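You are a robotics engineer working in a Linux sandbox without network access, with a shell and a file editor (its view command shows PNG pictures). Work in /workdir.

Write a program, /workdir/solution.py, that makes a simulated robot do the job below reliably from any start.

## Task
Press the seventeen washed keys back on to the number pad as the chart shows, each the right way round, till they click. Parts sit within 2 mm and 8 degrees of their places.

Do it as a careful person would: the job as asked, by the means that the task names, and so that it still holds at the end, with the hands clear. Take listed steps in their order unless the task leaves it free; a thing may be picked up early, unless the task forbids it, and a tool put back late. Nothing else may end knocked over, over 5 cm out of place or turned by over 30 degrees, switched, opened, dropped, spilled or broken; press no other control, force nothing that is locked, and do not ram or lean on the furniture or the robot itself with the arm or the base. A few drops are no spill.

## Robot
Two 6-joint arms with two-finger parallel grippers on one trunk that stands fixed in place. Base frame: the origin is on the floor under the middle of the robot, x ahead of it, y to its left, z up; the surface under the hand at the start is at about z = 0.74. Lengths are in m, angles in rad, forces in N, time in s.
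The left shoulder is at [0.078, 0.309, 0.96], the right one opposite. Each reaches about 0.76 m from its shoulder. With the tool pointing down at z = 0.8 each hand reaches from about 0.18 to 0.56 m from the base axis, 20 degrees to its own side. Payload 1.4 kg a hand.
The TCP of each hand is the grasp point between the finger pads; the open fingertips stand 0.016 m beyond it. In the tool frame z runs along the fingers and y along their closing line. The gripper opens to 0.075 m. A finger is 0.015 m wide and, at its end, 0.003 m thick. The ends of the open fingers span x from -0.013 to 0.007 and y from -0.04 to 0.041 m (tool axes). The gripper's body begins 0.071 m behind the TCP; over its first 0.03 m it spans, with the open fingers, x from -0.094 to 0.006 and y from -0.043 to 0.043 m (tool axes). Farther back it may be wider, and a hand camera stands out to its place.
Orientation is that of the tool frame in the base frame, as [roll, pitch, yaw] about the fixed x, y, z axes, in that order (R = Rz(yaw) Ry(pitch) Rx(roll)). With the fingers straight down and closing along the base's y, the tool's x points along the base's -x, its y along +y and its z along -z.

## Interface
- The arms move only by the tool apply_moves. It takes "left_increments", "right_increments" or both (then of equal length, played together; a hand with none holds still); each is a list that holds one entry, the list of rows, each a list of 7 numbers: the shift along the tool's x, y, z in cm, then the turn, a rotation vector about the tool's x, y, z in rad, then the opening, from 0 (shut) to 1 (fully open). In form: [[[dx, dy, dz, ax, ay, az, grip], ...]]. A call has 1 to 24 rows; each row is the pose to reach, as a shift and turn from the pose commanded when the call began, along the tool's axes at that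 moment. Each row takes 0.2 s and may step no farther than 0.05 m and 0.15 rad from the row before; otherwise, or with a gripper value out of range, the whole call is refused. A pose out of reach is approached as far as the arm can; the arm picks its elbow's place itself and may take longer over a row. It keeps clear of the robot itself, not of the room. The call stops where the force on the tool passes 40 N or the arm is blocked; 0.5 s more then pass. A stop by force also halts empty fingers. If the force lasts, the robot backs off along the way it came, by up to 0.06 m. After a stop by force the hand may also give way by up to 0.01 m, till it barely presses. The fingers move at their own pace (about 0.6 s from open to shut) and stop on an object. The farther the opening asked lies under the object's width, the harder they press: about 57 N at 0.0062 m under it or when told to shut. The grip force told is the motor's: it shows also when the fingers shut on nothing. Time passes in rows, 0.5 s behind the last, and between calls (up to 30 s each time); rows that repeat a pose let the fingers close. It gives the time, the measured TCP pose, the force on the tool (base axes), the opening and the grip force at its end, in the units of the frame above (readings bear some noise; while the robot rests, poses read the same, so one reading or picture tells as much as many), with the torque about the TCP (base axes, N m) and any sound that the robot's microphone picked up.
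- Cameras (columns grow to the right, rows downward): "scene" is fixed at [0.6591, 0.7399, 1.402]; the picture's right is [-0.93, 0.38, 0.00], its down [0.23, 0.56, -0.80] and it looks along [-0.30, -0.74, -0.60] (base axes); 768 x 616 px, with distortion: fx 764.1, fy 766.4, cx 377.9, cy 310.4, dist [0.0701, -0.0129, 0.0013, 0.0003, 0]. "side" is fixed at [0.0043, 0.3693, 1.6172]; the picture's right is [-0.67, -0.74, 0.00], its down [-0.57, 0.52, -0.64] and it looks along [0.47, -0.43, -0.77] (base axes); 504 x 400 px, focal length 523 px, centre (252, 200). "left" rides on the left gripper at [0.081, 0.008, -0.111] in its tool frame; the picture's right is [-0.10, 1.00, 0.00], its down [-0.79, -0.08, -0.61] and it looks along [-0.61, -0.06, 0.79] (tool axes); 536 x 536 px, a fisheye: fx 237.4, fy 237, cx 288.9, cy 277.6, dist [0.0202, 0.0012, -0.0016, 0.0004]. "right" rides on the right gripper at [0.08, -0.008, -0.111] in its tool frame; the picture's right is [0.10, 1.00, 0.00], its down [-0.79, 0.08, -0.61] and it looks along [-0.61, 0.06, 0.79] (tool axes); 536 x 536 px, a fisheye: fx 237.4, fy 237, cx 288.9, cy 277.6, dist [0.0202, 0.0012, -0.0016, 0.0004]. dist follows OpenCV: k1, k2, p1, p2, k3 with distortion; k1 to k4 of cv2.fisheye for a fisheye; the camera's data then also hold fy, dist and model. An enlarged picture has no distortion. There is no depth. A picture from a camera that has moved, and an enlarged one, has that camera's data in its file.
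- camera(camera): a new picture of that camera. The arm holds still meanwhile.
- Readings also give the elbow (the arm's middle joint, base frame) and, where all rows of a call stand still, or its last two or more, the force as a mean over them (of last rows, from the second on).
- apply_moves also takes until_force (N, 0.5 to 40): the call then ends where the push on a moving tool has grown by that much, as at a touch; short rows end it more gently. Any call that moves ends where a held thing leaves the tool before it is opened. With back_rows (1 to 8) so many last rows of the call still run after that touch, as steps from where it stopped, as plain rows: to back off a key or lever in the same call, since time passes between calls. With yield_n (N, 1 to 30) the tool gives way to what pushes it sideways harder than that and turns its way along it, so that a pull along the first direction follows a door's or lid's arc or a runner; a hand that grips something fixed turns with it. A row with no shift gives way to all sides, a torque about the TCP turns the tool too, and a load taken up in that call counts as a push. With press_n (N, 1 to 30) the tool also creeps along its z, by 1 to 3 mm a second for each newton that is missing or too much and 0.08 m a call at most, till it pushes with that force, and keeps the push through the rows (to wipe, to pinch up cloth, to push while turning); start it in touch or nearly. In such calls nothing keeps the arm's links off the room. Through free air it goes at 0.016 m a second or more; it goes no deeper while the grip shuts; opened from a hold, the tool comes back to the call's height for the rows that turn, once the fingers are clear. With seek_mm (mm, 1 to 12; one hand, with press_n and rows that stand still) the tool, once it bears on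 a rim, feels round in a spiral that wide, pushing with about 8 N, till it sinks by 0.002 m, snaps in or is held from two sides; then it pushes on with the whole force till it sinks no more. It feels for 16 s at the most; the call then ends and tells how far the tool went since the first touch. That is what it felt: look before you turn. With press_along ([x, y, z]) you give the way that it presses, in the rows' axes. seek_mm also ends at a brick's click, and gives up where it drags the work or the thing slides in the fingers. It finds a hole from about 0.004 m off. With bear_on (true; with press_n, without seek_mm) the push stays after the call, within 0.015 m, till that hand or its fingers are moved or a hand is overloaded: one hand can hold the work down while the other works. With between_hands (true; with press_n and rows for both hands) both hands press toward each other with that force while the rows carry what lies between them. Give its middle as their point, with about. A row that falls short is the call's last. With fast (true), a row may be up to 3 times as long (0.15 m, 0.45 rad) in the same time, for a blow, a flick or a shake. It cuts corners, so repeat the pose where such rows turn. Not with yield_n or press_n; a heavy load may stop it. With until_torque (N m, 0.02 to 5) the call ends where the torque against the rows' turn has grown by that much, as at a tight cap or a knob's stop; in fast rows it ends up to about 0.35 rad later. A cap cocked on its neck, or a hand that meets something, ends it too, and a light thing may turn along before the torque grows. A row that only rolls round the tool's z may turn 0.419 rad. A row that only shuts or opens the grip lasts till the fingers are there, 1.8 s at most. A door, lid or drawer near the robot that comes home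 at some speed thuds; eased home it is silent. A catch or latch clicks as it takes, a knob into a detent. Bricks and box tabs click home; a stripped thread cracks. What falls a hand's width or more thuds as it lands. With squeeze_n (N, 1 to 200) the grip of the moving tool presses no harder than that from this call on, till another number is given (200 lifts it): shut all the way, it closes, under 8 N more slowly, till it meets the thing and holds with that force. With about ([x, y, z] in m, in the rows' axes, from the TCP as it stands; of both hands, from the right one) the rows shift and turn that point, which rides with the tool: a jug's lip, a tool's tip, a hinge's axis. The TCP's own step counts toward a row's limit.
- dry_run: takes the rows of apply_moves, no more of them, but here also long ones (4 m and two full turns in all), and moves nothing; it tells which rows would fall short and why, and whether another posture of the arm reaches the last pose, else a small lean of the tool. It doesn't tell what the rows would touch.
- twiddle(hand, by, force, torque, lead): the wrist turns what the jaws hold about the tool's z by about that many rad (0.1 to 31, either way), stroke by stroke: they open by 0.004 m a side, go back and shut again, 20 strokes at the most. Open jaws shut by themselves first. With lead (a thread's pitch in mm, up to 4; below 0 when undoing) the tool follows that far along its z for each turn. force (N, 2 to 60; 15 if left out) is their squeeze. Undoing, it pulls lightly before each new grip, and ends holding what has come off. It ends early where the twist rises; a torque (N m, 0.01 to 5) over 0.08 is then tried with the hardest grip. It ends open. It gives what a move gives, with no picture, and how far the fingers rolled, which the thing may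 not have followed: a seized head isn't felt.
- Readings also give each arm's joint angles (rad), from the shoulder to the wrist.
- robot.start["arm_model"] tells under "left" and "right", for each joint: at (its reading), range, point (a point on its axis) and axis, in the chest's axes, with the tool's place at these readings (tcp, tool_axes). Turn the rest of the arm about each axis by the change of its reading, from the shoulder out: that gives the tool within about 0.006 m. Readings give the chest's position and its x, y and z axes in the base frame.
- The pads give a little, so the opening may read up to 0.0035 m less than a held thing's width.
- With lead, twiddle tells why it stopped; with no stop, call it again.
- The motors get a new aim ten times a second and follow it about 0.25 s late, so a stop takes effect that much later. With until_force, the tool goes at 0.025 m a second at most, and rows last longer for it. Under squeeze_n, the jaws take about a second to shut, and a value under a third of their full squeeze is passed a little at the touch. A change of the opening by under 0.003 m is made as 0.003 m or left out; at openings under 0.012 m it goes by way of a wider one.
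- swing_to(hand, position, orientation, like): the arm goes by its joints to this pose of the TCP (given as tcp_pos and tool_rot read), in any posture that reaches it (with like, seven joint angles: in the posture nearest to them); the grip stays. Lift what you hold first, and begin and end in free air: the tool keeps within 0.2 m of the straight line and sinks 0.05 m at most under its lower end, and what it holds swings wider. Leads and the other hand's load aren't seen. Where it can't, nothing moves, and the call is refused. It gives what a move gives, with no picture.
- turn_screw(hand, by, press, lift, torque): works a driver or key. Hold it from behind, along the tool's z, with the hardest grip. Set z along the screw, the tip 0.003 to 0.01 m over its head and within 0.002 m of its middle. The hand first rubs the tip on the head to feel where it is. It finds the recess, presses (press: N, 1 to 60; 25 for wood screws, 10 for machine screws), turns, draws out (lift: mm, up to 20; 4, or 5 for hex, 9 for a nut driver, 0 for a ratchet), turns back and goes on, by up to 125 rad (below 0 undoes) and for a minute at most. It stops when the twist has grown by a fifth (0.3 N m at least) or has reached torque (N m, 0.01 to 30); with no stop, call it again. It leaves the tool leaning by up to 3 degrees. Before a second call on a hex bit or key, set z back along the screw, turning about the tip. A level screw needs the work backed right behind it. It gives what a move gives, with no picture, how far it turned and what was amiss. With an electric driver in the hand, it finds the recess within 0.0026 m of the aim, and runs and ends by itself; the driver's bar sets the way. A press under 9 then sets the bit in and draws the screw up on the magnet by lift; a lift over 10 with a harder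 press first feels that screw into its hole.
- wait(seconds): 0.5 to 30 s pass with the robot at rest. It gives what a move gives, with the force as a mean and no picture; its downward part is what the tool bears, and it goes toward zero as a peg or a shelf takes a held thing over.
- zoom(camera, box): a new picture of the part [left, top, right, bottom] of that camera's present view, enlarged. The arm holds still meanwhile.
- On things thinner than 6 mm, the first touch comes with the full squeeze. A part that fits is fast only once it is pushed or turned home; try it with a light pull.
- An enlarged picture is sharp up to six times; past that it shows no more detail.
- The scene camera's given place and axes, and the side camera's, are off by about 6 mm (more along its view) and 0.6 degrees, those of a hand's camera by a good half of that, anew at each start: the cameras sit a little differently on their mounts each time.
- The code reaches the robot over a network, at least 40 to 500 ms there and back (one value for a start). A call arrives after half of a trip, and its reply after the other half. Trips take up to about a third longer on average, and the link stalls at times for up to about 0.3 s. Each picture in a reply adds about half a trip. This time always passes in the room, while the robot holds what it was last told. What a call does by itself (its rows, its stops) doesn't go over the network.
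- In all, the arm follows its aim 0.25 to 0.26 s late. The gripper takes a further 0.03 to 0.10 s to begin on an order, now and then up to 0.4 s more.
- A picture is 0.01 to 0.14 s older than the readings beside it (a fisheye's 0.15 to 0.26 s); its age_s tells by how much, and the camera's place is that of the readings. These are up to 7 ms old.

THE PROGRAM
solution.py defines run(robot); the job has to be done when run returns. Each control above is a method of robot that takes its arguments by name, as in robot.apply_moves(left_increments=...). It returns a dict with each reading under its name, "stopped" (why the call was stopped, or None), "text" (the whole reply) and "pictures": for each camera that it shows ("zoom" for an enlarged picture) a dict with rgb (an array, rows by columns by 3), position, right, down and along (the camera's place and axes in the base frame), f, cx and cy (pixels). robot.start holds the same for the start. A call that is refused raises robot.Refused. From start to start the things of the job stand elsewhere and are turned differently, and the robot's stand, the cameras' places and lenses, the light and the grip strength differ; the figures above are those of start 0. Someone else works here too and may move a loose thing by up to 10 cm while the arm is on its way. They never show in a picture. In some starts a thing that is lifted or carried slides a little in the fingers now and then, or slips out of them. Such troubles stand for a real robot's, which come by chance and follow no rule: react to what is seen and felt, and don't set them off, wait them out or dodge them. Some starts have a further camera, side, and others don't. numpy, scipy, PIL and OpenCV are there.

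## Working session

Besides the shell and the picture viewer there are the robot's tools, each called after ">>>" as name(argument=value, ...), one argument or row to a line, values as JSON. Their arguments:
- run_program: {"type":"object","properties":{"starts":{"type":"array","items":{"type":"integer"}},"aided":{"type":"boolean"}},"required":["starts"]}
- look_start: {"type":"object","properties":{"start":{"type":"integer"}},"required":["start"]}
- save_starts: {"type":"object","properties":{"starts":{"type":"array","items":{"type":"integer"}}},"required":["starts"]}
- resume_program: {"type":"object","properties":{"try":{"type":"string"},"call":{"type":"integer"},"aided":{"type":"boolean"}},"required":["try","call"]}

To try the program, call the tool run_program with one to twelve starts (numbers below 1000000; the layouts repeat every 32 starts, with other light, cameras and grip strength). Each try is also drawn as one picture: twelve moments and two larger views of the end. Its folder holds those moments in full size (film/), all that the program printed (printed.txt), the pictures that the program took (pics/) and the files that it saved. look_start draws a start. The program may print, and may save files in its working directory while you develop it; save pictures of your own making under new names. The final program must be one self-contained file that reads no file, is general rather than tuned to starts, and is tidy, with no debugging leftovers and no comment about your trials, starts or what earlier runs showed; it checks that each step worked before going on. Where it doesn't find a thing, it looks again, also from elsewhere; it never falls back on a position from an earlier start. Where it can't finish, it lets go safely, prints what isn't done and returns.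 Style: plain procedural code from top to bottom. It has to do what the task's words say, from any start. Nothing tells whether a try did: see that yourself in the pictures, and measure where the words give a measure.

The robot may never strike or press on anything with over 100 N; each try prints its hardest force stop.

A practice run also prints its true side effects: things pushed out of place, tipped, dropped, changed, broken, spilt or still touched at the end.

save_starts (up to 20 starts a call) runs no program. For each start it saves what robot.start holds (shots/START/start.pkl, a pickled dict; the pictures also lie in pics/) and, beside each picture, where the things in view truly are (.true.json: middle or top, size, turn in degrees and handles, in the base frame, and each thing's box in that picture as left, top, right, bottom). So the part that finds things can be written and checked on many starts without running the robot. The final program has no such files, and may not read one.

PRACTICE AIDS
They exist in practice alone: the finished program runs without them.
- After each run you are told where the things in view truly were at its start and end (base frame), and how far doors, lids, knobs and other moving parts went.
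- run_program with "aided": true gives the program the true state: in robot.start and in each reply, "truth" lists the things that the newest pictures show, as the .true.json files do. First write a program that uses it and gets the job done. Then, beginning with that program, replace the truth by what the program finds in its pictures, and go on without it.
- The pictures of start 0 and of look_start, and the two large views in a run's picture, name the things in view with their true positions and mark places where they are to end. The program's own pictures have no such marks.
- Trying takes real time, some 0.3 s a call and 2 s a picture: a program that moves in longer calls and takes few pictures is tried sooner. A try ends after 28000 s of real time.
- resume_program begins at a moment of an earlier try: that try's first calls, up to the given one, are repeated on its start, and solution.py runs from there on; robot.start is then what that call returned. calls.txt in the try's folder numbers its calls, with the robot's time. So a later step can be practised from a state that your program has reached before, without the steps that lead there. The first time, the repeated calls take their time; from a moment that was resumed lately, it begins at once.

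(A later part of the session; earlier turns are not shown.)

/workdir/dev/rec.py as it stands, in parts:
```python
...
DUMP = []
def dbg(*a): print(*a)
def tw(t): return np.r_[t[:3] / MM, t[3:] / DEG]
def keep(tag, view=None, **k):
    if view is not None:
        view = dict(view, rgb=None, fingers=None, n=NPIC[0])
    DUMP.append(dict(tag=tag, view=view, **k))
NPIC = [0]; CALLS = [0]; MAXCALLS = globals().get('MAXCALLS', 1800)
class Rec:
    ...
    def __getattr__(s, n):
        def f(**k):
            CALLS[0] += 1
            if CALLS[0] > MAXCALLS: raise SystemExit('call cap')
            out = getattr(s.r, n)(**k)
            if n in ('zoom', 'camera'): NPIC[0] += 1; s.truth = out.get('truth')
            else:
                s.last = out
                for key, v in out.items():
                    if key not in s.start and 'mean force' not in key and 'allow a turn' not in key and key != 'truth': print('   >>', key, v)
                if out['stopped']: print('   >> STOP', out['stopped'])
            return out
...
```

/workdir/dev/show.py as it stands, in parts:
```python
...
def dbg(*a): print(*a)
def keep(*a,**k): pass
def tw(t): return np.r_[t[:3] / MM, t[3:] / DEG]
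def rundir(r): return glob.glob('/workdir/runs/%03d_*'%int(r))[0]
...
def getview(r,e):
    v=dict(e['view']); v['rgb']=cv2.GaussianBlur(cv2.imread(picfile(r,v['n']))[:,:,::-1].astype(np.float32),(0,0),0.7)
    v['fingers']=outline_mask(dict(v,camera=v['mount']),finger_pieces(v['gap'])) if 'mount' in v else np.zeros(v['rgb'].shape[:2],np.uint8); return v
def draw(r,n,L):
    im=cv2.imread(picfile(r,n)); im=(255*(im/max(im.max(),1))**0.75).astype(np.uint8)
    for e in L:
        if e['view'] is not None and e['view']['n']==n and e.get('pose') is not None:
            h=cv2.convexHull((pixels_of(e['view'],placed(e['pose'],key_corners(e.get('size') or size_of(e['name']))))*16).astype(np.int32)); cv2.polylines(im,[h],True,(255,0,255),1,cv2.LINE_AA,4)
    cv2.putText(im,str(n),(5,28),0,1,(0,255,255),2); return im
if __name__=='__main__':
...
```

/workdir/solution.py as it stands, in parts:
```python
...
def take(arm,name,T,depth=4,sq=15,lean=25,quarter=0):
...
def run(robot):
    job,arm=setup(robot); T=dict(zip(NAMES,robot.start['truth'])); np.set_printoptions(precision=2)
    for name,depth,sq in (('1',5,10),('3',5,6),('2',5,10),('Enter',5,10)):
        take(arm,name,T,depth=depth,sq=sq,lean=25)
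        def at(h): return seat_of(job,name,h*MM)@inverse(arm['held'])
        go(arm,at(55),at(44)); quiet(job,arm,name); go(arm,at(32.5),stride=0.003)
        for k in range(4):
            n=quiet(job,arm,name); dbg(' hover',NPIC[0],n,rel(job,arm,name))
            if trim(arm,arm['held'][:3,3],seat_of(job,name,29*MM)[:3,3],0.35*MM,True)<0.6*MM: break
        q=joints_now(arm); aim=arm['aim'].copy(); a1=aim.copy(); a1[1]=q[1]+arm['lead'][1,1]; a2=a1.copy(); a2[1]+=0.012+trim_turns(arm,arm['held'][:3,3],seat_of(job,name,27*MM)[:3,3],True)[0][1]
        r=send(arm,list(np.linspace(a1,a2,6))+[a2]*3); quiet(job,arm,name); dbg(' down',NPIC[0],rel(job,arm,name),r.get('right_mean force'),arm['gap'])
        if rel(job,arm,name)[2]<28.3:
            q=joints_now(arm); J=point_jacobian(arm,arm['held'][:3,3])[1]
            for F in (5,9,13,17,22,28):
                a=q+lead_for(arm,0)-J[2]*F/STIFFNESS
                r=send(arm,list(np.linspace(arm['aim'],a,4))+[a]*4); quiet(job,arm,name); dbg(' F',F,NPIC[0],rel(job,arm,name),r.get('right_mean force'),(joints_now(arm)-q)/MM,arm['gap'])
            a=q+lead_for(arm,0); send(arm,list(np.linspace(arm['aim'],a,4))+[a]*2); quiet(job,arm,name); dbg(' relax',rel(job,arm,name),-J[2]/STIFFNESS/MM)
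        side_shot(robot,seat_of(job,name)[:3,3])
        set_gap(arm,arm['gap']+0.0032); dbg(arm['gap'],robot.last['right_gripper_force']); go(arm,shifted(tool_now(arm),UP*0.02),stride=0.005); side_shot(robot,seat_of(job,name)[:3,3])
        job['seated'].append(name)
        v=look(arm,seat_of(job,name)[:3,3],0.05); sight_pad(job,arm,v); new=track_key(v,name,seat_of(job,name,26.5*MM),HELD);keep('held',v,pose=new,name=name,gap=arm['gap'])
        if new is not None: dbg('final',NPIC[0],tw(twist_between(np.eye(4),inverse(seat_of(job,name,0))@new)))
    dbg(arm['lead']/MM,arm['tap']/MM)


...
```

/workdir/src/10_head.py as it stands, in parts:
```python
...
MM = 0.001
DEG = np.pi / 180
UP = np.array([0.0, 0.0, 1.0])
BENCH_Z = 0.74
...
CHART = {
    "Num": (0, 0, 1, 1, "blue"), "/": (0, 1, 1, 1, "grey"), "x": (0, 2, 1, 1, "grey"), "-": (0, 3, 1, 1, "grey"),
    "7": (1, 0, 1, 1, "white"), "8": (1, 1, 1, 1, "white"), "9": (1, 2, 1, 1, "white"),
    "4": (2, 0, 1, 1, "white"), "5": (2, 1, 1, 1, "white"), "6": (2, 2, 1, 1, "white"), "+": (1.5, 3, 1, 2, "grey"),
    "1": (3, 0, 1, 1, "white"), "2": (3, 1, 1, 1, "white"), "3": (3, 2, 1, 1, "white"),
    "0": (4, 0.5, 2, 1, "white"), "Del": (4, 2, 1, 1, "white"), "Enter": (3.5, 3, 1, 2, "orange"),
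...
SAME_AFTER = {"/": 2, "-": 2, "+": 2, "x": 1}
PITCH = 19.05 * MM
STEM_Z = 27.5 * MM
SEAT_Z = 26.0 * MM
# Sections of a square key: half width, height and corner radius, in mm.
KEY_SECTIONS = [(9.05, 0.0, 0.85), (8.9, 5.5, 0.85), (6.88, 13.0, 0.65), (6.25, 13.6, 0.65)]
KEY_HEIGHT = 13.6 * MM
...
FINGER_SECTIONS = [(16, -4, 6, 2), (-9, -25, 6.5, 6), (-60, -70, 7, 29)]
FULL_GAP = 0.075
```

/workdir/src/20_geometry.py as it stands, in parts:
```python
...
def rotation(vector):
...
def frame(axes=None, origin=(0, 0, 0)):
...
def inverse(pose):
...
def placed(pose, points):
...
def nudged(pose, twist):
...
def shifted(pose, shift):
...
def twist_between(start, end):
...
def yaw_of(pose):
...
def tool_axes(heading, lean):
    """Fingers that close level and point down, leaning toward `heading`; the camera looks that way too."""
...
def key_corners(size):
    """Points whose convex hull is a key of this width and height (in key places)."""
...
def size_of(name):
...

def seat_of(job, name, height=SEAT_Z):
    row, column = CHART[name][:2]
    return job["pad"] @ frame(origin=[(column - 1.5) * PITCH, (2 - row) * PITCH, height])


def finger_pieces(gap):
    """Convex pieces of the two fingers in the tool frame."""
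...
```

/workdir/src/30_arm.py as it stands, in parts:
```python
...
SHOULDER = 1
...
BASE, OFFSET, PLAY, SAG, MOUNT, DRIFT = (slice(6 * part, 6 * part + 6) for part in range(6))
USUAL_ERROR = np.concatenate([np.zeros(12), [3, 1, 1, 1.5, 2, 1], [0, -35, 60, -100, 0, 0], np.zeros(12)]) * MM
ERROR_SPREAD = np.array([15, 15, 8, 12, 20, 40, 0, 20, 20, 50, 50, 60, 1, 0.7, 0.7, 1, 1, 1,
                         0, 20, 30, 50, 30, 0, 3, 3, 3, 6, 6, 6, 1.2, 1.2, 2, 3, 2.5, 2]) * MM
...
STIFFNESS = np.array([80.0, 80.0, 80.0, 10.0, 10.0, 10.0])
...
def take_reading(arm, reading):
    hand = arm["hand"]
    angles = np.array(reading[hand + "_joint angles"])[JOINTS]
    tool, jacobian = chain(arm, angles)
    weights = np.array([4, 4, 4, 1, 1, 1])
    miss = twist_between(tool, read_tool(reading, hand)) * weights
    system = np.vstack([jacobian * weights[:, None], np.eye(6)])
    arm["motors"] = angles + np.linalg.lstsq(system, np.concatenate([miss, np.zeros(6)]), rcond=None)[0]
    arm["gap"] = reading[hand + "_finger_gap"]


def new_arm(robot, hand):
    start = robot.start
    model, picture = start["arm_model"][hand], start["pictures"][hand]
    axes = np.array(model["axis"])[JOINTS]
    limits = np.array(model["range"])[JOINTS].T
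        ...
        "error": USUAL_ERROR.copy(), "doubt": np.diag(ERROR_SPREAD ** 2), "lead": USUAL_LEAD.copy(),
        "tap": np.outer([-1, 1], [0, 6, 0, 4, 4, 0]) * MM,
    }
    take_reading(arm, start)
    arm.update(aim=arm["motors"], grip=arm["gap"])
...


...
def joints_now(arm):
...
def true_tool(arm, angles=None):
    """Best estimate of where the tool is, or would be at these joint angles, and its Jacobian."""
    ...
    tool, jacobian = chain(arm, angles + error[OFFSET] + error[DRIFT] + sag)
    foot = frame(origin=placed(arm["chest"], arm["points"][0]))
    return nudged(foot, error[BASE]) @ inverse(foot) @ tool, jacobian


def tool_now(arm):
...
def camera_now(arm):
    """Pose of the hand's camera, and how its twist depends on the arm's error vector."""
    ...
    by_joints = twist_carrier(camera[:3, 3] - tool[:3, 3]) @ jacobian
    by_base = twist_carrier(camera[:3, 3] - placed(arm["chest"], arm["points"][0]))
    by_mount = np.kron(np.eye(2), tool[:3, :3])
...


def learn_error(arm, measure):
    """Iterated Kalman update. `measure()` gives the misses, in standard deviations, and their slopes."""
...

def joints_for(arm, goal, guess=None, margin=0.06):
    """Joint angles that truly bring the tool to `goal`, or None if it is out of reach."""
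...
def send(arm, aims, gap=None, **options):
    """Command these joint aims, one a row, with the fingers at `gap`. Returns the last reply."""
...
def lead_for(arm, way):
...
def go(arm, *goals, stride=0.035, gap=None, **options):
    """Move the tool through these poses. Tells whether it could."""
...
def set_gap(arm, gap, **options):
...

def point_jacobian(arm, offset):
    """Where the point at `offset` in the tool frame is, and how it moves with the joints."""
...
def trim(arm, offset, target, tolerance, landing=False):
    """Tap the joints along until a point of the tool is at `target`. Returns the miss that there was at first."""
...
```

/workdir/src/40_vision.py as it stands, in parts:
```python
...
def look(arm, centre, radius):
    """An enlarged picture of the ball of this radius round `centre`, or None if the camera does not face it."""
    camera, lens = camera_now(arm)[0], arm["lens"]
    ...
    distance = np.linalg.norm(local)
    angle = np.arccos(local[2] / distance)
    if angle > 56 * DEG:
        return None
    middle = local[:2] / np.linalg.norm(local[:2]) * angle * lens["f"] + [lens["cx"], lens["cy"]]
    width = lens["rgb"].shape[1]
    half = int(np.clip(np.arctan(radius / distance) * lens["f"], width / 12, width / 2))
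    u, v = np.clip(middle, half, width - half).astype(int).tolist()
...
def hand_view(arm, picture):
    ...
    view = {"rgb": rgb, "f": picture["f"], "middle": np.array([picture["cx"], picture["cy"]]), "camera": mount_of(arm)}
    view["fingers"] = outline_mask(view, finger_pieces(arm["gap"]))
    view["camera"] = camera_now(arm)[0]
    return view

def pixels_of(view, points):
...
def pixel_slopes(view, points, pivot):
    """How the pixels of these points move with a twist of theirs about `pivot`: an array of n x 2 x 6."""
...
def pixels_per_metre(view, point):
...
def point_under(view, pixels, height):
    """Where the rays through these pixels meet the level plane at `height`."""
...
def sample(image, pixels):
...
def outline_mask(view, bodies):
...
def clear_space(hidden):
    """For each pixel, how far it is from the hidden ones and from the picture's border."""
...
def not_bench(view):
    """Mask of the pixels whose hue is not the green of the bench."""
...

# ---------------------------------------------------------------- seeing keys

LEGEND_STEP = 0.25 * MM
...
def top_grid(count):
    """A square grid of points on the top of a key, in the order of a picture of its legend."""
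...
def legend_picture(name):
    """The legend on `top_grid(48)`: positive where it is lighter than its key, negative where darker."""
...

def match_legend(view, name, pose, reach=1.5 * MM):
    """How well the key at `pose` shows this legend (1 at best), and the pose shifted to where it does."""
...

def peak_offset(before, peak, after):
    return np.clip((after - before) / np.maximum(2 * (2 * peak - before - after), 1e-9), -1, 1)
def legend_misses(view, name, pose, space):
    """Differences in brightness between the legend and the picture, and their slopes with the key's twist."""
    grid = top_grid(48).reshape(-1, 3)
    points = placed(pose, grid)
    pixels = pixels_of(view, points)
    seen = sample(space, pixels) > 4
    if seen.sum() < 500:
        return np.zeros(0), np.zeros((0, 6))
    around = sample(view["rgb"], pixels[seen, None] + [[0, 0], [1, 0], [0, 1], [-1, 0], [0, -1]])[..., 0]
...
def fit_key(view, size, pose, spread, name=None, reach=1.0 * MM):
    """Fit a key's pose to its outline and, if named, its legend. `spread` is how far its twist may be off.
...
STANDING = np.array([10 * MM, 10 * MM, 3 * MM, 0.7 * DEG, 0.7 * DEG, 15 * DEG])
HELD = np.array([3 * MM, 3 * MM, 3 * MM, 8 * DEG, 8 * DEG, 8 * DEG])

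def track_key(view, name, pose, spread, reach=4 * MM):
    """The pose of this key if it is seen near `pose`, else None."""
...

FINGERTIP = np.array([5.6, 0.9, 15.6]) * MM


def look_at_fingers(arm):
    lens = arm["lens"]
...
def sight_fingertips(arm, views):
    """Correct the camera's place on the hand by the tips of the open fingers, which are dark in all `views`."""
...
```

View /tmp/m.png

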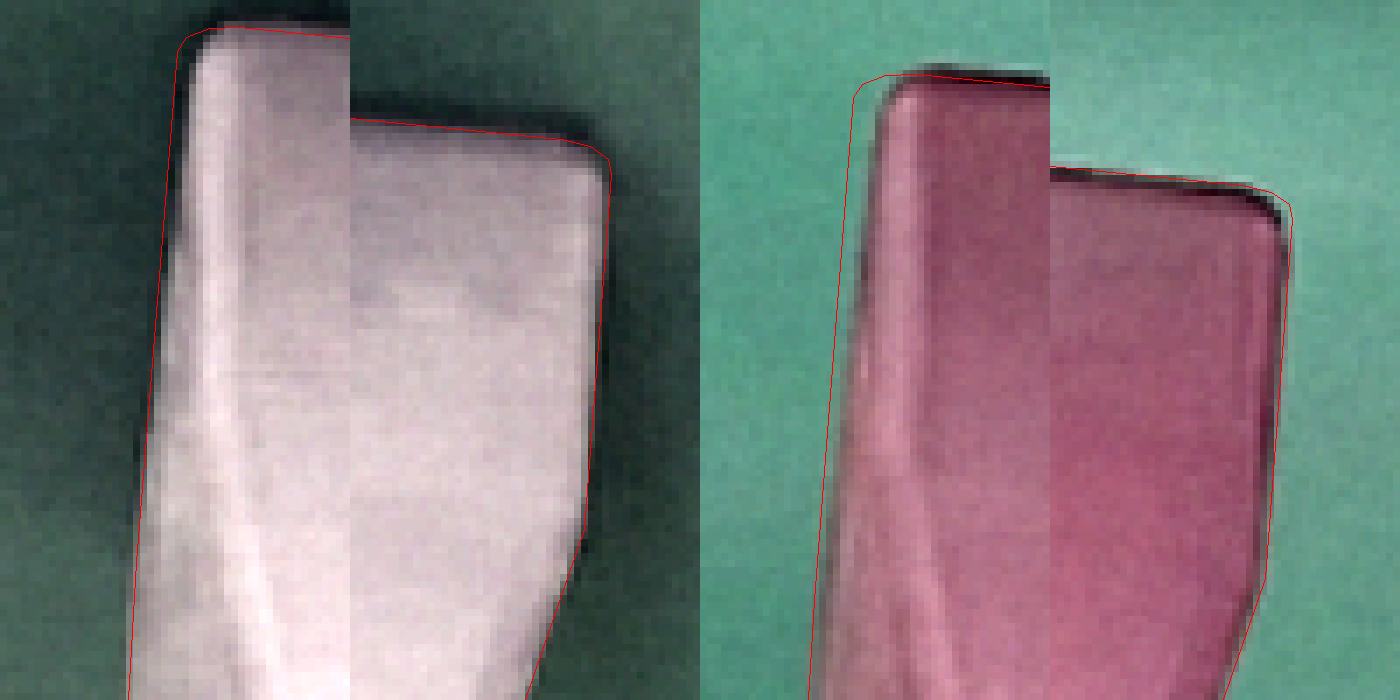

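```bash
cd /workdir && mkdir -p old && cp -r src old/src_v1 && python - <<'E'
import re
s=open('src/10_head.py').read()
s=s.replace('''STEM_Z = 27.5 * MM
SEAT_Z = 26.0 * MM
''','''# Heights over the bench: the middle of a stem, its top, and the underside of a key that has clicked home.
STEM_Z = 27.5 * MM
STEM_TOP = 29.7 * MM
SEAT_Z = 26.0 * MM
# Half width, half length and height of the pad in its holder, with its keys on.
PAD_BOX = np.array([50, 68, 40]) * MM
''')
s=s.replace("FULL_GAP = 0.075\n","FINGERTIP = np.array([5.6, 0.9, 15.6]) * MM\nFULL_GAP = 0.075\n")
open('src/10_head.py','w').write(s)

s=open('src/20_geometry.py').read()
s=s.replace('''def seat_of(''','''def body_of(name, pose):
    return placed(pose, key_corners(size_of(name)))


def middle_of(pose):
    return placed(pose, UP * KEY_HEIGHT / 2)


def seat_of(''')
open('src/20_geometry.py','w').write(s)

s=open('src/30_arm.py').read()
s=s.replace("np.array([15, 15, 8, 12, 20, 40,","np.array([30, 30, 8, 12, 20, 70,")
s=s.replace('''    arm["gap"] = reading[hand + "_finger_gap"]
''','''    arm["gap"] = reading[hand + "_finger_gap"]
    arm["heard"] += str(reading.get("heard", ""))
''')
s=s.replace('''[0, 6, 0, 4, 4, 0]) * MM,
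    }
''','''[0, 6, 0, 4, 4, 0]) * MM, "heard": "", "parked": False,
    }
    arm["foot"] = placed(arm["chest"], arm["points"][0])
''')
s=s.replace('origin=placed(arm["chest"], arm["points"][0])','origin=arm["foot"]').replace('- placed(arm["chest"], arm["points"][0])','- arm["foot"]')
s=s.replace('''        x, y = (goal[:3, 3] - arm["foot"])[:2]
        guess = np.array([np.arctan2(y, x) * arm["axes"][0][2], 0.8,''','''        guess = np.array([bearing(arm, goal[:3, 3]) * arm["axes"][0][2], 0.8,''')
s=s.replace('''def joints_for(''','''def bearing(arm, point):
    return np.arctan2(point[1] - arm["foot"][1], point[0] - arm["foot"][0])


def joints_for(''')
s=s.replace('''def point_jacobian(''','''def ramp(arm, aim, rows):
    return send(arm, list(np.linspace(arm["aim"], aim, rows + 1)[1:]) + [aim] * 3)


def point_jacobian(''')
s+='''

def lower(arm, offset, height):
    """Let the shoulder alone bring a point of the tool down to `height`, or to a light touch on the way."""
    point, jacobian = point_jacobian(arm, offset)
    first, last = arm["aim"].copy(), arm["aim"].copy()
    first[SHOULDER] = joints_now(arm)[SHOULDER] + lead_for(arm, 1)[SHOULDER]
    last[SHOULDER] = first[SHOULDER] + (height - point[2]) / jacobian[2, SHOULDER] + 0.012
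    send(arm, list(np.linspace(first, last, 7)) + [last] * 3)


def bear_down(arm, offset, forces):
    """Push straight down with a point of the tool, harder each time until it clicks. Tells whether it did."""
    at_ease = joints_now(arm) + lead_for(arm, 0)
    per_newton = -point_jacobian(arm, offset)[1][2] / STIFFNESS
    for force in forces:
        reply = ramp(arm, at_ease + per_newton * force, 6)
        dbg("     press", force, reply.get(arm["hand"] + "_mean force"), arm["heard"], arm["gap"])
        if reply["stopped"] or clicked(arm):
            break
    ramp(arm, at_ease + per_newton, 4)
    return clicked(arm)


def clicked(arm):
    return "snap" in arm["heard"] or "click" in arm["heard"]
'''
open('src/30_arm.py','w').write(s)

s=open('src/40_vision.py').read()
s=s.replace('FINGERTIP = np.array([5.6, 0.9, 15.6]) * MM\n\n\n','')
s=s.replace('''    """An enlarged picture of the ball of this radius round `centre`, or None if the camera does not face it."""''','''    """An enlarged picture of the ball of this radius round `centre`."""''')
s=s.replace('''    angle = np.arccos(local[2] / distance)
    if angle > 56 * DEG:
        return None
''','''    angle = min(np.arccos(local[2] / distance), 50 * DEG)
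''')
s=s.replace('width / 12, width / 2))','width / 12, width / 5))')
s=s.replace('''    view["camera"] = camera_now(arm)[0]
    return view''','''    view["mount"], view["gap"] = view["camera"], arm["gap"]  # dbg
    view["camera"] = camera_now(arm)[0]
    return view''')
s=s.replace('''# ---------------------------------------------------------------- seeing keys
''','''def spots_in(view, mask, height):
    """Middles of the patches of `mask` that lie wholly in the picture, and their areas in square mm."""
    _, _, stats, middles = cv2.connectedComponentsWithStats(mask.astype(np.uint8))
    whole = np.all((stats[:, :2] > 0) & (stats[:, :2] + stats[:, 2:4] < mask.shape[::-1]), axis=1)
    local = placed(inverse(view["camera"]), point_under(view, middles[whole], height))
    per_pixel = local[:, 2] ** 3 / np.linalg.norm(local, axis=1) / (view["f"] * MM) ** 2
    return middles[whole], stats[whole, cv2.CC_STAT_AREA] * per_pixel


def hide(view, bodies):
    """The same view, with what lies behind these convex bodies left out."""
    return dict(view, hidden=view["hidden"] | outline_mask(view, bodies))


# ---------------------------------------------------------------- seeing keys
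''')
s=s.replace('view["fingers"]','view["hidden"]')
a=s.index('def match_legend'); b=s.index('def peak_offset')
s=s[:a]+'''def without_shading(picture):
    return picture - cv2.GaussianBlur(picture, (0, 0), 7)


@functools.cache
def legend_pattern(name):
    return without_shading(legend_picture(name))


def top_picture(view, pose, reach):
    """The plane of the key's top as seen from straight above, out to `reach` beyond the legend's field."""
    grid = top_grid(48 + 2 * round(reach / LEGEND_STEP))
    return without_shading(sample(view["rgb"], pixels_of(view, placed(pose, grid)))[..., 0])


def match_legend(top, name, pose):
    """How well this legend shows in the top picture at `pose` (1 at best), and the pose shifted to where it does."""
    scores = cv2.matchTemplate(top, legend_pattern(name), cv2.TM_CCOEFF_NORMED)
    margin = len(scores) // 2
    row, column = np.array(np.unravel_index(scores[1:-1, 1:-1].argmax(), (2 * margin - 1,) * 2)) + 1
    x = column - margin + peak_offset(*scores[row, column - 1:column + 2])
    y = margin - row - peak_offset(*scores[row - 1:row + 2, column])
    return scores[row, column], pose @ frame(origin=[x * LEGEND_STEP, y * LEGEND_STEP, 0])


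'''+s[b:]
s=s.replace('''    grid = top_grid(48).reshape(-1, 3)
    points = placed(pose, grid)
    pixels = pixels_of(view, points)
    seen = sample(space, pixels) > 4
    if seen.sum() < 500:''','''    grid = top_grid(48).reshape(-1, 3)
    points = placed(pose, grid)
    pixels = pixels_of(view, points)
    near_ink = cv2.dilate(np.abs(legend_picture(name)), np.ones((7, 7))).ravel() > 0.4
    seen = near_ink & (sample(space, pixels) > 4)
    if seen.sum() < 0.5 * near_ink.sum():''')
a=s.index('def track_key'); b=s.index('def look_at_fingers')
s=s[:a]+'''def judge_key(view, name, pose, spread, reach):
    """Fit this key near `pose`. Returns how well its legend and its outline agree, and its pose."""
    pose = match_legend(top_picture(view, pose, reach), name, pose)[1]
    pose, share = fit_key(view, size_of(name), pose, spread, name)
    return match_legend(top_picture(view, pose, 0.5 * MM), name, pose)[0], share, pose


def track_key(view, name, pose, spread, reach):
    """The pose of this key if it is seen within `reach` of `pose`, else None."""
    score, share, found = judge_key(view, name, pose, spread, reach)
    keep("track", view, pose=found, name=name, guess=pose, spread=spread, reach=reach, quality=(score, share))
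    return found if score > 0.7 and share > 0.15 else None


def read_key(view, centre):
    """Name and pose of the key that stands upright at `centre`, or None."""
    guesses = []
    for yaw in np.arange(0, 360, 10) * DEG:
        pose = frame(rotation(UP * yaw), [*centre[:2], BENCH_Z])
        top = top_picture(view, pose, 8 * MM)
        guesses += [(*match_legend(top, name, pose), name) for name in CHART]
    guesses.sort(key=lambda guess: -guess[0])
    fits = [(*judge_key(view, name, pose, STANDING, 1 * MM), name) for _, pose, name in guesses[:14]]
    score, share, pose, name = max(fits, key=lambda fit: fit[0] + 0.4 * fit[1])
    keep("read", view, pose=pose, name=name, centre=centre, quality=(score, share))
    dbg("  read", NPIC[0], name, "%.2f %.2f" % (score, share), pose[:3, 3] / MM, "%.0f" % (yaw_of(pose) / DEG))
    return (name, pose) if score > 0.85 and share > 0.35 else None


# ---------------------------------------------------------------- seeing the pad and the fingers

def stem_spots(view):
    """Pixels and areas of the spots that have the colour and about the size of a stem."""
    red, green, blue = view["rgb"].transpose(2, 0, 1)
    mask = (red - np.maximum(green, blue) > 0.27 * (red + 15)) & (green - blue < 0.17 * red + 3)
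    spots, areas = spots_in(view, mask, BENCH_Z + STEM_Z)
    sized = (areas > 5) & (areas < 32)
    return spots[sized], areas[sized]


def best_shift(stems, places, reach):
    """The shift up to `reach` that lays the stems best on these places, and then their distances from them."""
    offsets = (places[None] - stems[:, None])[..., :2]
    shifts = np.vstack([[0, 0], offsets[np.linalg.norm(offsets, axis=2) < reach]])
    apart = np.linalg.norm(offsets[None] - shifts[:, None, None], axis=3)
    best = np.minimum(apart.min(axis=2), 7 * MM).sum(axis=1).argmin()
    return np.append(shifts[best], 0), apart[best]


def read_pad(view):
    """The pose of the bare pad if its stems show in `view`, else None."""
    places = point_under(view, stem_spots(view)[0], BENCH_Z + STEM_Z)
    if len(places) < len(CHART) - 1:
        return None
    fits = []
    for yaw in np.arange(0, 360, 2) * DEG:
        pad = frame(rotation(UP * yaw), [*np.median(places, axis=0)[:2], BENCH_Z])
        stems = np.array([seat_of({"pad": pad}, name, STEM_Z)[:3, 3] for name in CHART])
        shift, apart = best_shift(stems, places, 0.03)
        fits.append((np.minimum(apart.min(axis=1), 7 * MM).mean(), shifted(pad, shift)))
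    miss, pad = min(fits, key=lambda fit: fit[0])
    dbg("  pad", miss / MM, pad[:3, 3] / MM, yaw_of(pad) / DEG)
    return pad if miss < 3.5 * MM else None


def stem_marks(job, view, space, reach):
    """Pairs of a bare stem's middle and the pixel where it is seen."""
    stems = np.array([seat_of(job, name, STEM_Z)[:3, 3] for name in CHART if name not in job["seated"]])
    spots, areas = stem_spots(view)
    if not len(stems) or not len(spots):
        return []
    apart = best_shift(stems, point_under(view, spots, BENCH_Z + STEM_Z), reach)[1]
    paired = apart.min(axis=1) < 7 * MM
    nearest = apart.argmin(axis=1)[paired]
    return [(stem, spots[spot]) for stem, spot in zip(stems[paired], nearest)
            if areas[spot] > 0.75 * np.median(areas[nearest])
            and sample(space, spots)[spot] > 4 * MM * pixels_per_metre(view, stem)]


def legend_marks(job, view, space, reach):
    """Pairs of the middle of a seated key's top and the pixel where it is seen."""
    marks = []
    for name in job["clicked"]:
        seat = seat_of(job, name)
        score, seen = match_legend(top_picture(view, seat, reach), name, seat)
        ink = top_grid(48)[np.abs(legend_picture(name)) > 0.4]
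        if score > 0.75 and sample(space, pixels_of(view, placed(seen, ink))).min() > 3:
            marks.append((placed(seat, UP * KEY_HEIGHT), pixels_of(view, placed(seen, UP * KEY_HEIGHT))))
    return marks


def sight_pad(job, arm, view, reach=8 * MM):
    """Correct the arm's errors by the bare stems and the seated keys in `view`. Returns how many of them agree."""
    among_keys = hide(view, [body_of(name, seat_of(job, name)) for name in job["seated"]])
    marks = stem_marks(job, view, clear_space(among_keys["hidden"]), reach)
    marks += legend_marks(job, view, clear_space(view["hidden"]), reach)
    if len(marks) < 2:
        return 0
    points, pixels = (np.array(column) for column in zip(*marks))

    def measure():
        view["camera"][:], by_error = camera_now(arm)
        slopes = -pixel_slopes(view, points, view["camera"][:3, 3]).reshape(-1, 6) @ by_error
        return (pixels - pixels_of(view, points)).ravel() / 0.5, slopes / 0.5

    before = view["camera"].copy()  # dbg
    learn_error(arm, measure)
    keep("pad", view, points=points, pixels=pixels, before=before, pad=job["pad"], hand=arm["hand"])
    return int(np.sum(np.abs(measure()[0]).reshape(-1, 2).max(axis=1) < 4))


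'''+s[b:]
open('src/40_vision.py','w').write(s)
E
cat > src/50_plan.py <<'E'

# ---------------------------------------------------------------- choosing grips and ways

CRUISE_Z = BENCH_Z + 0.085
# How far the fingers reach down a key's sides: to fit between the keys on the pad, and where there is room.
SHALLOW, DEEP = 4.5 * MM, 10 * MM
SEATING_LEANS = np.array([15, 20, 25, 30, 35, 40, 44]) * DEG
ALL_LEANS = np.array([-25, -10, 5, 20, 32, 44]) * DEG
# Outermost points of the gripper's body and of its camera, in the tool frame.
HAND_POINTS = np.array([(x, y, z) for x, wide, z in [(-94, 43, -71), (6, 43, -71), (75, 22, -92), (100, 22, -108)]
                        for y in (-wide, wide)]) * MM
MAP_STEP = 0.005
MAP_CELLS = np.stack(np.meshgrid(np.arange(0.1, 0.9, MAP_STEP), np.arange(-0.7, 0.7, MAP_STEP), BENCH_Z), -1)[:, :, 0]


def over_pad(job, points, margin):
    return np.all(np.abs(placed(inverse(job["pad"]), points)[..., :2]) < PAD_BOX[:2] + margin, axis=-1)


def on_map(image, points):
    return sample(image, (points - MAP_CELLS[0, 0])[:, :2] / MAP_STEP)


def heights_under(job, points, name):
    """How high things stand under these points, but for the named key.

    Where no bare bench has been seen, something is taken to rise steeply, except on the robot's own side.
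    """
    heights = 1.5 * on_map(job["unseen"], points) * (points[:, 0] > 0.3)
    heights[over_pad(job, points, 25 * MM)] = 5 * MM
    heights[over_pad(job, points, 3 * MM)] = PAD_BOX[2]
    for other, pose in job["loose"].items():
        if other != name:
            outline = cv2.convexHull(body_of(other, pose)[:, :2].astype(np.float32))
            for index in np.flatnonzero(np.linalg.norm(points - middle_of(pose), axis=1) < 0.03):
                if cv2.pointPolygonTest(outline, points[index, :2].tolist(), True) > -3 * MM:
                    heights[index] = max(heights[index], 17 * MM)
    return BENCH_Z + heights


def width_in_grip(name, grip):
    return np.ptp(key_corners(size_of(name)) @ grip[:3, 1])


def strain(arm, tool):
    """How awkward this pose of the tool is; an arm near full stretch is unsteady."""
    angles = joints_for(arm, tool, margin=0.1)
    if angles is None:
        return np.inf
    lean = np.arcsin(-tool[2, 0])
    return 12 * max(1.35 - angles[2], 0) ** 2 + 10 * (lean - 20 * DEG) ** 2


def strain_on_bench(job, arm, name, pose, grip):
    """The strain of holding the key at `pose`; endless if the hand has no room there, more if the view is barred."""
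    tool = pose @ grip
    low, high = np.array(finger_pieces(width_in_grip(name, grip) + 10 * MM))[::2].reshape(2, 2, 4, 3).swapaxes(0, 1)
    fingers = np.linspace(low, high, 5).reshape(-1, 3)
    hand = placed(tool, np.vstack([fingers, HAND_POINTS]))
    if np.any(heights_under(job, hand, name) > np.maximum(hand[:, 2], BENCH_Z + 6 * MM)):
        return np.inf
    sight = np.linspace(middle_of(pose), placed(tool, arm["mount"][:3, 3]), 20)
    barred = np.max(heights_under(job, sight, name) - sight[:, 2])
    return strain(arm, tool) + max(barred, 0) / (3 * MM)


def grip_on(pose, heading, lean, depth):
    """The tool's pose in the key's frame, with the fingers' lowest corner `depth` under the top of a standing key."""
    axes = tool_axes(heading, lean)
    ends = np.array([(x, 0, FINGER_SECTIONS[0][0]) for x in FINGER_SECTIONS[0][1:3]]) * MM @ axes.T
    tip = np.append(np.average(ends, axis=0, weights=[1, 5 if depth == SHALLOW else 1])[:2], ends[:, 2].min())
    return inverse(pose) @ frame(axes, pose[:3, 3] + UP * (KEY_HEIGHT - depth) - tip)


def seating_plan(job, name, pose):
    """The easiest way to take the key from `pose` straight to its seat: strain, arm, grip and the seat's turn."""
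    plans = [(np.inf, None, None, None)]
    for arm, quarter, lean in itertools.product(job["arms"], range(0, 4, SAME_AFTER.get(name, 4)), SEATING_LEANS):
        grip = grip_on(pose, yaw_of(pose) + (quarter + 1) * np.pi / 2, lean, SHALLOW)
        seat = seat_of(job, name) @ frame(rotation(UP * -quarter * np.pi / 2))
        at_seat = strain(arm, seat @ grip)
        if at_seat < 3.5:
            plans.append((2 * at_seat + strain_on_bench(job, arm, name, pose, grip), arm, grip, seat))
    return min(plans, key=lambda plan: plan[0])


def free_spots(job, name):
    """Bare places to set a key down: some between the arms, and some before each of them."""
    cells = MAP_CELLS[::5, ::5].reshape(-1, 3)
    bare = on_map(cv2.dilate(job["unseen"], np.ones((17, 17))), cells) == 0
    bare &= ~over_pad(job, cells, 35 * MM)
    for other, pose in job["loose"].items():
        bare &= (np.linalg.norm(cells - pose[:3, 3], axis=1) > 0.055) | (other == name)
    cells = cells[bare]
    middles = [(0.36, 0, BENCH_Z), (0.36, 0.2, BENCH_Z), (0.36, -0.2, BENCH_Z)]
    return [cell for middle in middles for cell in cells[np.linalg.norm(cells - middle, axis=1).argsort()[:6:2]]]


def relay_plan(job, name, pose):
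    """A way to set the key down where it is better placed: arm, grip and the key's new pose, or None."""
    takes = []
    for arm, quarter, lean in itertools.product(job["arms"], range(4), ALL_LEANS):
        grip = grip_on(pose, yaw_of(pose) + quarter * np.pi / 2, lean, DEEP)
        takes.append((strain_on_bench(job, arm, name, pose, grip), arm, grip))
    takes = [take for take in takes if take[0] < np.inf]
    best, plan = np.inf, None
    for turn in np.array([0, 30, -30, 60, -60, 90, -90, 130, -130]) * DEG:
        for spot in free_spots(job, name):
            goal = frame(rotation(UP * (yaw_of(job["pad"]) + turn)), spot)
            onward = min(seating_plan(job, name, goal)[0], 40 + 20 * abs(turn) + 50 * abs(spot[1]))
            for cost, arm, grip in takes:
                if onward + cost < best:
                    total = onward + cost + strain_on_bench(job, arm, name, goal, grip)
                    if total < best:
                        best, plan = total, (arm, grip, goal)
        if best < 12 and turn <= 0:
            break
    dbg("  relay cost %.1f" % best)
    return plan


def travel(job, arm, goal, gap=None):
    """Bring the tool to `goal` over the top of the pad and the keys, and round what stands behind the pad."""
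    for other in job["arms"]:
        if other is not arm and not other["parked"]:
            park(job, other)
    arm["parked"] = False
    return cruise(job, arm, goal, gap)


def cruise(job, arm, goal, gap):
    start, end = tool_now(arm), joints_for(arm, goal, margin=0.04)
    if end is None:
        return False
    if np.linalg.norm(twist_between(start, goal) * [1, 1, 0, 0.1, 0.1, 0.1]) < 0.015:
        return go(arm, goal, gap=gap)
    out, back = (shifted(pose, UP * max(CRUISE_Z - pose[2, 3], 0)) for pose in (start, goal))
    farthest = job["pad"][0, 3] + 0.07
    near_out, near_back = (shifted(pose, [min(farthest - pose[0, 3], 0), 0, 0]) for pose in (out, back))
    halfway = frame(true_tool(arm, (joints_now(arm) + end) / 2)[0][:3, :3], (near_out + near_back)[:3, 3] / 2)
    way = [start, out, near_out] + [halfway] * int(abs(end - joints_now(arm))[5] > 1.5) + [near_back, back, goal]
    return go(arm, *(pose for last, pose in zip(way, way[1:]) if not np.allclose(last, pose)), gap=gap)


def park(job, arm):
    aside = np.array([0.25, np.sign(arm["foot"][1]) * 0.13, 0])
    arm["parked"] = cruise(job, arm, frame(tool_axes(0, 0), [*(arm["foot"] + aside)[:2], BENCH_Z + 0.22]), None)


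def view_from(job, arm, point, distance, radius, swing=0.0):
    """Move the camera to face `point` clear of the fingers and take a picture of it, or None if it cannot."""
    heading = bearing(arm, point) + swing
    for lean in np.array([15, 25, 35, 45]) * DEG:
        axes = tool_axes(heading, lean)
        sight = rotation([0, -5 * DEG, 0]) @ (UP * distance)
        tool = frame(axes, point - axes @ (arm["mount"][:3, 3] + sight))
        safe = tool[0, 3] < job["pad"][0, 3] + 0.12 and tool[2, 3] > CRUISE_Z
        if safe and joints_for(arm, tool, margin=0.2) is not None and travel(job, arm, tool, FULL_GAP):
            return look(arm, point, radius)
    return None


def nearer_arm(job, point):
    return min(job["arms"], key=lambda arm: np.linalg.norm(arm["foot"] - point))
E
cat > src/60_search.py <<'E'

# ---------------------------------------------------------------- finding the pad and the keys

def search_points(near, offset=0.0):
    """Points that cover the bench within the arms' reach, the nearest first."""
    points = np.array([(x, y + offset, BENCH_Z) for x in (0.31, 0.48, 0.65) for y in np.arange(-0.5, 0.51, 0.2)])
    return points[np.linalg.norm(points - near, axis=1).argsort()]


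def find_pad(job):
    """Look for the bare stems. Returns the arm that saw them."""
    ahead = job["pad"][:3, 3]
    for point in [ahead, *search_points(ahead)]:
        arm = nearer_arm(job, point)
        view = view_from(job, arm, point, 0.33, 0.14)
        spots = [] if view is None else stem_spots(view)[0]
        if len(spots) >= 4:
            view = view_from(job, arm, point_under(view, np.median(spots, axis=0), BENCH_Z + STEM_Z), 0.22, 0.09)
            pad = None if view is None else read_pad(view)
            if pad is not None:
                job["pad"] = pad
                return arm
    return None


def calibrate(job, arm):
    """Learn the arm's errors from several views of the pad. Tells whether it could."""
    middle = job["pad"][:3, 3] + UP * STEM_Z
    good = 0
    for distance, swing in [(0.26, 0), (0.18, 0.6), (0.18, -0.6), (0.22, 0), (0.3, 0.3), (0.3, -0.3)]:
        view = view_from(job, arm, middle, distance, 0.07 if good else 0.11, swing)
        seen = 0 if view is None else sight_pad(job, arm, view, 0.03 if good else 0.07)
        dbg("  cal", arm["hand"], NPIC[0], seen, arm["error"][OFFSET] / MM, arm["error"][BASE] / MM)
        good += seen >= 12
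        if good == 3:
            return True
    return False


def centre_world(job, arm):
    """Move the pad's place by what the first sight of it was off, so that the arm's base is where it is told to be."""
    level = arm["error"][BASE] * [1, 1, 0, 0, 0, 1]
    foot = frame(origin=arm["foot"])
    job["pad"] = foot @ inverse(nudged(foot, level)) @ job["pad"]
    arm["error"][BASE] -= level


def find_fingertips(job, arm):
    """Learn how the camera sits on the hand, with the bench as the fingers' background."""
    views = []
    for heading in np.array([0, 20, -20, 35, -35]) * DEG:
        axes = tool_axes(heading, 0)
        if travel(job, arm, frame(axes, [*(arm["foot"] - 0.27 * axes[:, 0])[:2], CRUISE_Z]), FULL_GAP):
            views.append(look_at_fingers(arm))
            if len(views) > 1 and sight_fingertips(arm, views):
                dbg("  mount", arm["hand"], NPIC[0], arm["error"][MOUNT] / MM)
                return True
    return False


def map_bench(job, view, things):
    """Note where the view shows bare bench, and how far each other place lies from any such."""
    bench = ((things == 0) & (clear_space(view["hidden"]) > 2)).astype(np.uint8)
    job["bench"] |= sample(bench, pixels_of(view, MAP_CELLS))
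    roomy = cv2.morphologyEx(job["bench"], cv2.MORPH_OPEN, np.ones((2, 2)))
    without_keys = cv2.morphologyEx(roomy, cv2.MORPH_CLOSE, np.ones((9, 9)))
    job["unseen"] = cv2.distanceTransform(1 - without_keys, cv2.DIST_L2, 3) * MAP_STEP


def survey(job, point, swing):
    """Look at the bench round `point` and read every key there that is not known yet."""
    arm = nearer_arm(job, point)
    view = view_from(job, arm, point, 0.31, 0.135, swing)
    if view is None:
        return
    things = not_bench(view)
    map_bench(job, view, things)
    holder = placed(job["pad"], np.array(list(itertools.product([-1, 1], [-1, 1], [0, 0.5]))) * PAD_BOX)
    spots, areas = spots_in(view, things > hide(view, [holder])["hidden"], BENCH_Z + KEY_HEIGHT / 2)
    keep("survey", view, spots=spots, areas=areas)
    for centre in point_under(view, spots[(areas > 150) & (areas < 1600)], BENCH_Z + KEY_HEIGHT / 2):
        if all(np.linalg.norm(middle_of(pose) - centre) > 12 * MM for pose in job["loose"].values()):
            key = read_key(look(arm, centre, 0.03), centre)
            if key:
                note_key(job, *key)


def note_key(job, name, pose):
    job["loose"][name] = frame(rotation(UP * yaw_of(pose)), pose[:3, 3])
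    job["seated"].discard(name)
    job["clicked"].discard(name)


def search(job, names, near):
    """Survey the bench, outward from `near` and then from other sides, until these keys are found."""
    views = [(near * [1, 1, 0] + UP * BENCH_Z, 0.0)]
    for offset, swing in [(0.0, 0.0), (0.07, 0.5), (-0.07, -0.5)]:
        views += [(point, swing) for point in search_points(near, offset)]
    for point, swing in views:
        survey(job, point, swing)
        if all(name in job["loose"] for name in names):
            return True
    return False
E
cat > src/70_handle.py <<'E'

# ---------------------------------------------------------------- handling keys

SQUEEZE = 10
# How much wider than a key's top the fingers open on the pad: free of this key and of its neighbours.
RELEASE_ROOM = 4.1 * MM


def keys_in_front(job, view, name, pose):
    """Bodies of the other keys that are nearer to the camera than this one."""
    poses = {other: seat_of(job, other) for other in job["seated"]} | job["loose"]
    eye = view["camera"][:3, 3]
    return [body_of(other, place) for other, place in poses.items()
            if other != name and np.linalg.norm(place[:3, 3] - eye) < np.linalg.norm(pose[:3, 3] - eye)]


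def see_loose_key(job, arm, name, reach):
    """Bring the key's pose up to date from a new picture; a key that is no longer there is forgotten."""
    pose = job["loose"].pop(name)
    job["last seen"][name] = pose[:3, 3]
    view = look(arm, middle_of(pose), 0.022 + reach)
    found = track_key(hide(view, keys_in_front(job, view, name, pose)), name, pose, STANDING, reach)
    if found is not None:
        note_key(job, name, found)
    dbg("   see", name, NPIC[0], np.round(DUMP[-1]["quality"], 2).tolist(), found is None or tw(twist_between(pose, found)))
    return found is not None


def holds(arm):
    return arm["gap"] > 9 * MM


def held_pose(arm):
    return tool_now(arm) @ arm["held"]


def see_held_key(job, arm, name, view):
    """Bring the key's pose in the hand up to date. Tells whether it was seen there."""
    pose = held_pose(arm)
    found = track_key(hide(view, keys_in_front(job, view, name, pose)), name, pose, HELD, 5 * MM)
    if found is not None:
        arm["held"] = inverse(tool_now(arm)) @ found
    dbg("   held", NPIC[0], np.round(DUMP[-1]["quality"], 2).tolist(), found is None or tw(twist_between(np.eye(4), inverse(pose) @ found)), arm["gap"], placed(inverse(arm["held"]), [.006, 0, .016]) / MM)
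    return found is not None


def pick(job, arm, name, grip):
    """Take the key with this grip and lift it. Tells whether it is in the hand."""
    tip = FINGERTIP * [1, 0, 1]
    if not travel(job, arm, shifted(job["loose"][name] @ grip, UP * 0.025), width_in_grip(name, grip) + 10 * MM):
        return False
    if not see_loose_key(job, arm, name, 14 * MM):
        return False
    tool = job["loose"][name] @ grip
    if not go(arm, shifted(tool, UP * 0.014), tool, stride=0.005):
        return False
    for _ in range(3):
        if not see_loose_key(job, arm, name, 5 * MM):
            return False
        if trim(arm, tip, placed(job["loose"][name] @ grip, tip), 0.5 * MM) < 1.5 * MM:
            break
    arm["held"] = inverse(tool_now(arm)) @ job["loose"].pop(name)
    arm["held"][1, 3] = 0
    set_gap(arm, 0, squeeze_n=SQUEEZE)
    go(arm, shifted(tool_now(arm), UP * 0.025), stride=0.01)
    if holds(arm):
        see_held_key(job, arm, name, look(arm, middle_of(held_pose(arm)), 0.027))
    return holds(arm)


def put_down(job, arm, name, goal):
    """Set the held key down on the bench at `goal` and lift the hand off it."""
    tool = goal @ inverse(arm["held"])
    if travel(job, arm, shifted(tool, UP * 0.015)) and go(arm, shifted(tool, UP * 0.004), stride=0.004):
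        lower(arm, arm["held"][:3, 3], goal[2, 3] + 1 * MM)
    job["last seen"][name] = held_pose(arm)[:3, 3]
    if holds(arm):
        ramp(arm, joints_now(arm) + lead_for(arm, 0), 1)
        note_key(job, name, held_pose(arm))
    set_gap(arm, arm["gap"] + 10 * MM)
    go(arm, shifted(tool_now(arm), UP * 0.025), stride=0.01)


def see_key_over_pad(job, arm, name, seat, reach=8 * MM):
    """Look at the held key and the pad together. Returns the key's twist from its seat, or None if it can't tell."""
    if not holds(arm):
        return None
    pose = held_pose(arm)
    job["last seen"][name] = pose[:3, 3]
    inward = (job["pad"][:3, 3] - seat[:3, 3]) * [0.3, 0.3, 0]
    view = look(arm, (pose[:3, 3] + middle_of(seat)) / 2 + inward, 0.045)
    marks = sight_pad(job, arm, hide(view, [body_of(name, pose)]), reach)
    see_held_key(job, arm, name, view)
    dbg("   over", NPIC[0], marks, tw(twist_between(np.eye(4), inverse(seat_of(job, name)) @ held_pose(arm) @ frame(seat[:3, :3].T @ job["pad"][:3, :3]))))
    return twist_between(seat, held_pose(arm)) if marks >= 2 else None


def find_stem(job, arm, name, seat):
    """Bring the held key down until the stem is in its socket. Tells whether it is."""
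    for offset in np.array([(0, 0), (0, 0), (0, 1), (0, -1), (0.8, 0), (-0.8, 0), (0, 2), (0, -2)]) * MM:
        target = seat[:3, 3] + job["pad"][:3, :3] @ [*offset, STEM_TOP - SEAT_Z - 0.7 * MM]
        go(arm, shifted(seat @ inverse(arm["held"]), UP * 7 * MM), stride=0.003)
        for _ in range(4):
            if see_key_over_pad(job, arm, name, seat) is None:
                return False
            if trim(arm, arm["held"][:3, 3], target, 0.35 * MM, landing=True) < 0.7 * MM:
                break
        lower(arm, arm["held"][:3, 3], seat[2, 3] + 1 * MM)
        miss = see_key_over_pad(job, arm, name, seat)
        if miss is None:
            return False
        if miss[2] < 2.2 * MM and np.linalg.norm(miss[:2]) < 2 * MM:
            return True
        go(arm, shifted(tool_now(arm), UP * 0.008), stride=0.003)
    return False


def let_go_on_pad(job, arm, name):
    """Open the fingers just clear of the seated key, so that they don't wedge between its neighbours, and lift."""
    sides = np.argmax(np.abs(arm["held"][1, :2]))
    top = 2 * KEY_SECTIONS[-1][0] * MM + (size_of(name)[sides] - 1) * PITCH
    set_gap(arm, top + RELEASE_ROOM)
    dbg("   open", arm["gap"], arm["robot"].last[arm["hand"] + "_gripper_force"])
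    go(arm, shifted(tool_now(arm), UP * 0.012), stride=0.003)


def seat_key(job, arm, name, seat):
    """Carry the held key to its seat and press it home. Tells whether it is on its stem."""
    if not travel(job, arm, shifted(seat @ inverse(arm["held"]), UP * 0.022)):
        return False
    arm["heard"] = ""
    if see_key_over_pad(job, arm, name, seat, 12 * MM) is None or not find_stem(job, arm, name, seat):
        return False
    if bear_down(arm, arm["held"][:3, 3], (14, 18, 21)):
        job["clicked"].add(name)
    job["seated"].add(name)
    let_go_on_pad(job, arm, name)
    view = look(arm, middle_of(seat), 0.045)  # dbg
    dbg("   after", NPIC[0], sight_pad(job, arm, view), tw(twist_between(DUMP[-1].get("before", view["camera"]), view["camera"])))
    return True


def advance_key(job, name):
    """Do the next step for one key: find it, move it to a better place, or seat it."""
    if name not in job["loose"] and not search(job, [name], job["last seen"].get(name, job["pad"][:3, 3])):
        return
    cost, arm, grip, seat = seating_plan(job, name, job["loose"][name])
    dbg("KEY", name, "cost %.1f" % cost, arm and (arm["hand"], round(np.arcsin(-grip[2, 0]) / DEG)), "t", job["arms"][0]["robot"].last["t"], "call", CALLS[0])
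    if cost < 12:
        if pick(job, arm, name, grip) and not seat_key(job, arm, name, seat):
            raise SystemExit("seat failed")  # dbg
        return
    plan = relay_plan(job, name, job["loose"][name])
    if plan:
        arm, grip, goal = plan
        dbg("  relay", arm["hand"], round(np.arcsin(-grip[2, 0]) / DEG), goal[:3, 3] / MM, yaw_of(goal) / DEG)
        if pick(job, arm, name, grip):
            put_down(job, arm, name, goal)


def run(robot):
    job = {
        "arms": [new_arm(robot, hand) for hand in ("right", "left")], "pad": frame(origin=[0.5, 0, BENCH_Z]),
        "bench": np.zeros(MAP_CELLS.shape[:2], np.uint8), "loose": {}, "last seen": {}, "seated": set(),
        "clicked": set(),
    }
    first = find_pad(job)
    if first is None or not calibrate(job, first):
        print("Not done: the number pad was not found.")
        return
    centre_world(job, first)
    second = next(arm for arm in job["arms"] if arm is not first)
    if not (find_fingertips(job, first) and calibrate(job, second) and find_fingertips(job, second)):
        print("Not done: the hands could not be calibrated.")
        return
    dbg("PAD", job["pad"][:3, 3] / MM, yaw_of(job["pad"]) / DEG)
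    search(job, CHART, job["pad"][:3, 3])
    keep("map", None, bench=job["bench"].copy(), unseen=job["unseen"], loose=dict(job["loose"]))
    for name in CHART:
        for _ in range(4):
            if name not in job["seated"]:
                advance_key(job, name)
    for arm in job["arms"]:
        park(job, arm)
    print("missing", [name for name in CHART if name not in job["clicked"]])
E
python - <<'E'
s=open('/workdir/dev/rec.py').read()
s=s.replace("rgb=None, fingers=None, n=NPIC[0])","rgb=None, hidden=np.packbits(view['hidden']), camera=view['camera'].copy(), n=NPIC[0])").replace("and key != 'truth'","and key not in ('truth',) and v != 'snap'")
s=s.replace("def dbg(*a): print(*a)","_LOG = open('dbg.txt', 'w')\ndef dbg(*a): print(*a, file=_LOG, flush=True)").replace("print('   >>","dbg('   >>")
open('/workdir/dev/rec.py','w').write(s)
s=open('/workdir/dev/show.py').read()
a=s.index("    v['fingers']="); b=s.index('def draw')
s=s[:a]+"    v['hidden']=np.unpackbits(v['hidden']).reshape(v['rgb'].shape[:2]); v['camera']=v['camera'].copy(); return v\n"+s[b:]
s=s.replace("def keep(*a,**k): pass","def keep(*a,**k): pass\nNPIC=[0]")
s=s.replace("    cv2.putText(im,str(n)","""        if e['tag']=='pad' and e['view']['n']==n:
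            for p in e['pixels']: cv2.circle(im,tuple(int(x) for x in p),5,(0,255,255),1)
    cv2.putText(im,str(n)""")
open('/workdir/dev/show.py','w').write(s)
E
cat src/*.py dev/rec.py > solution.py; python -c "
import ast;ast.parse(open('solution.py').read())"
```

```text
(no output)
```

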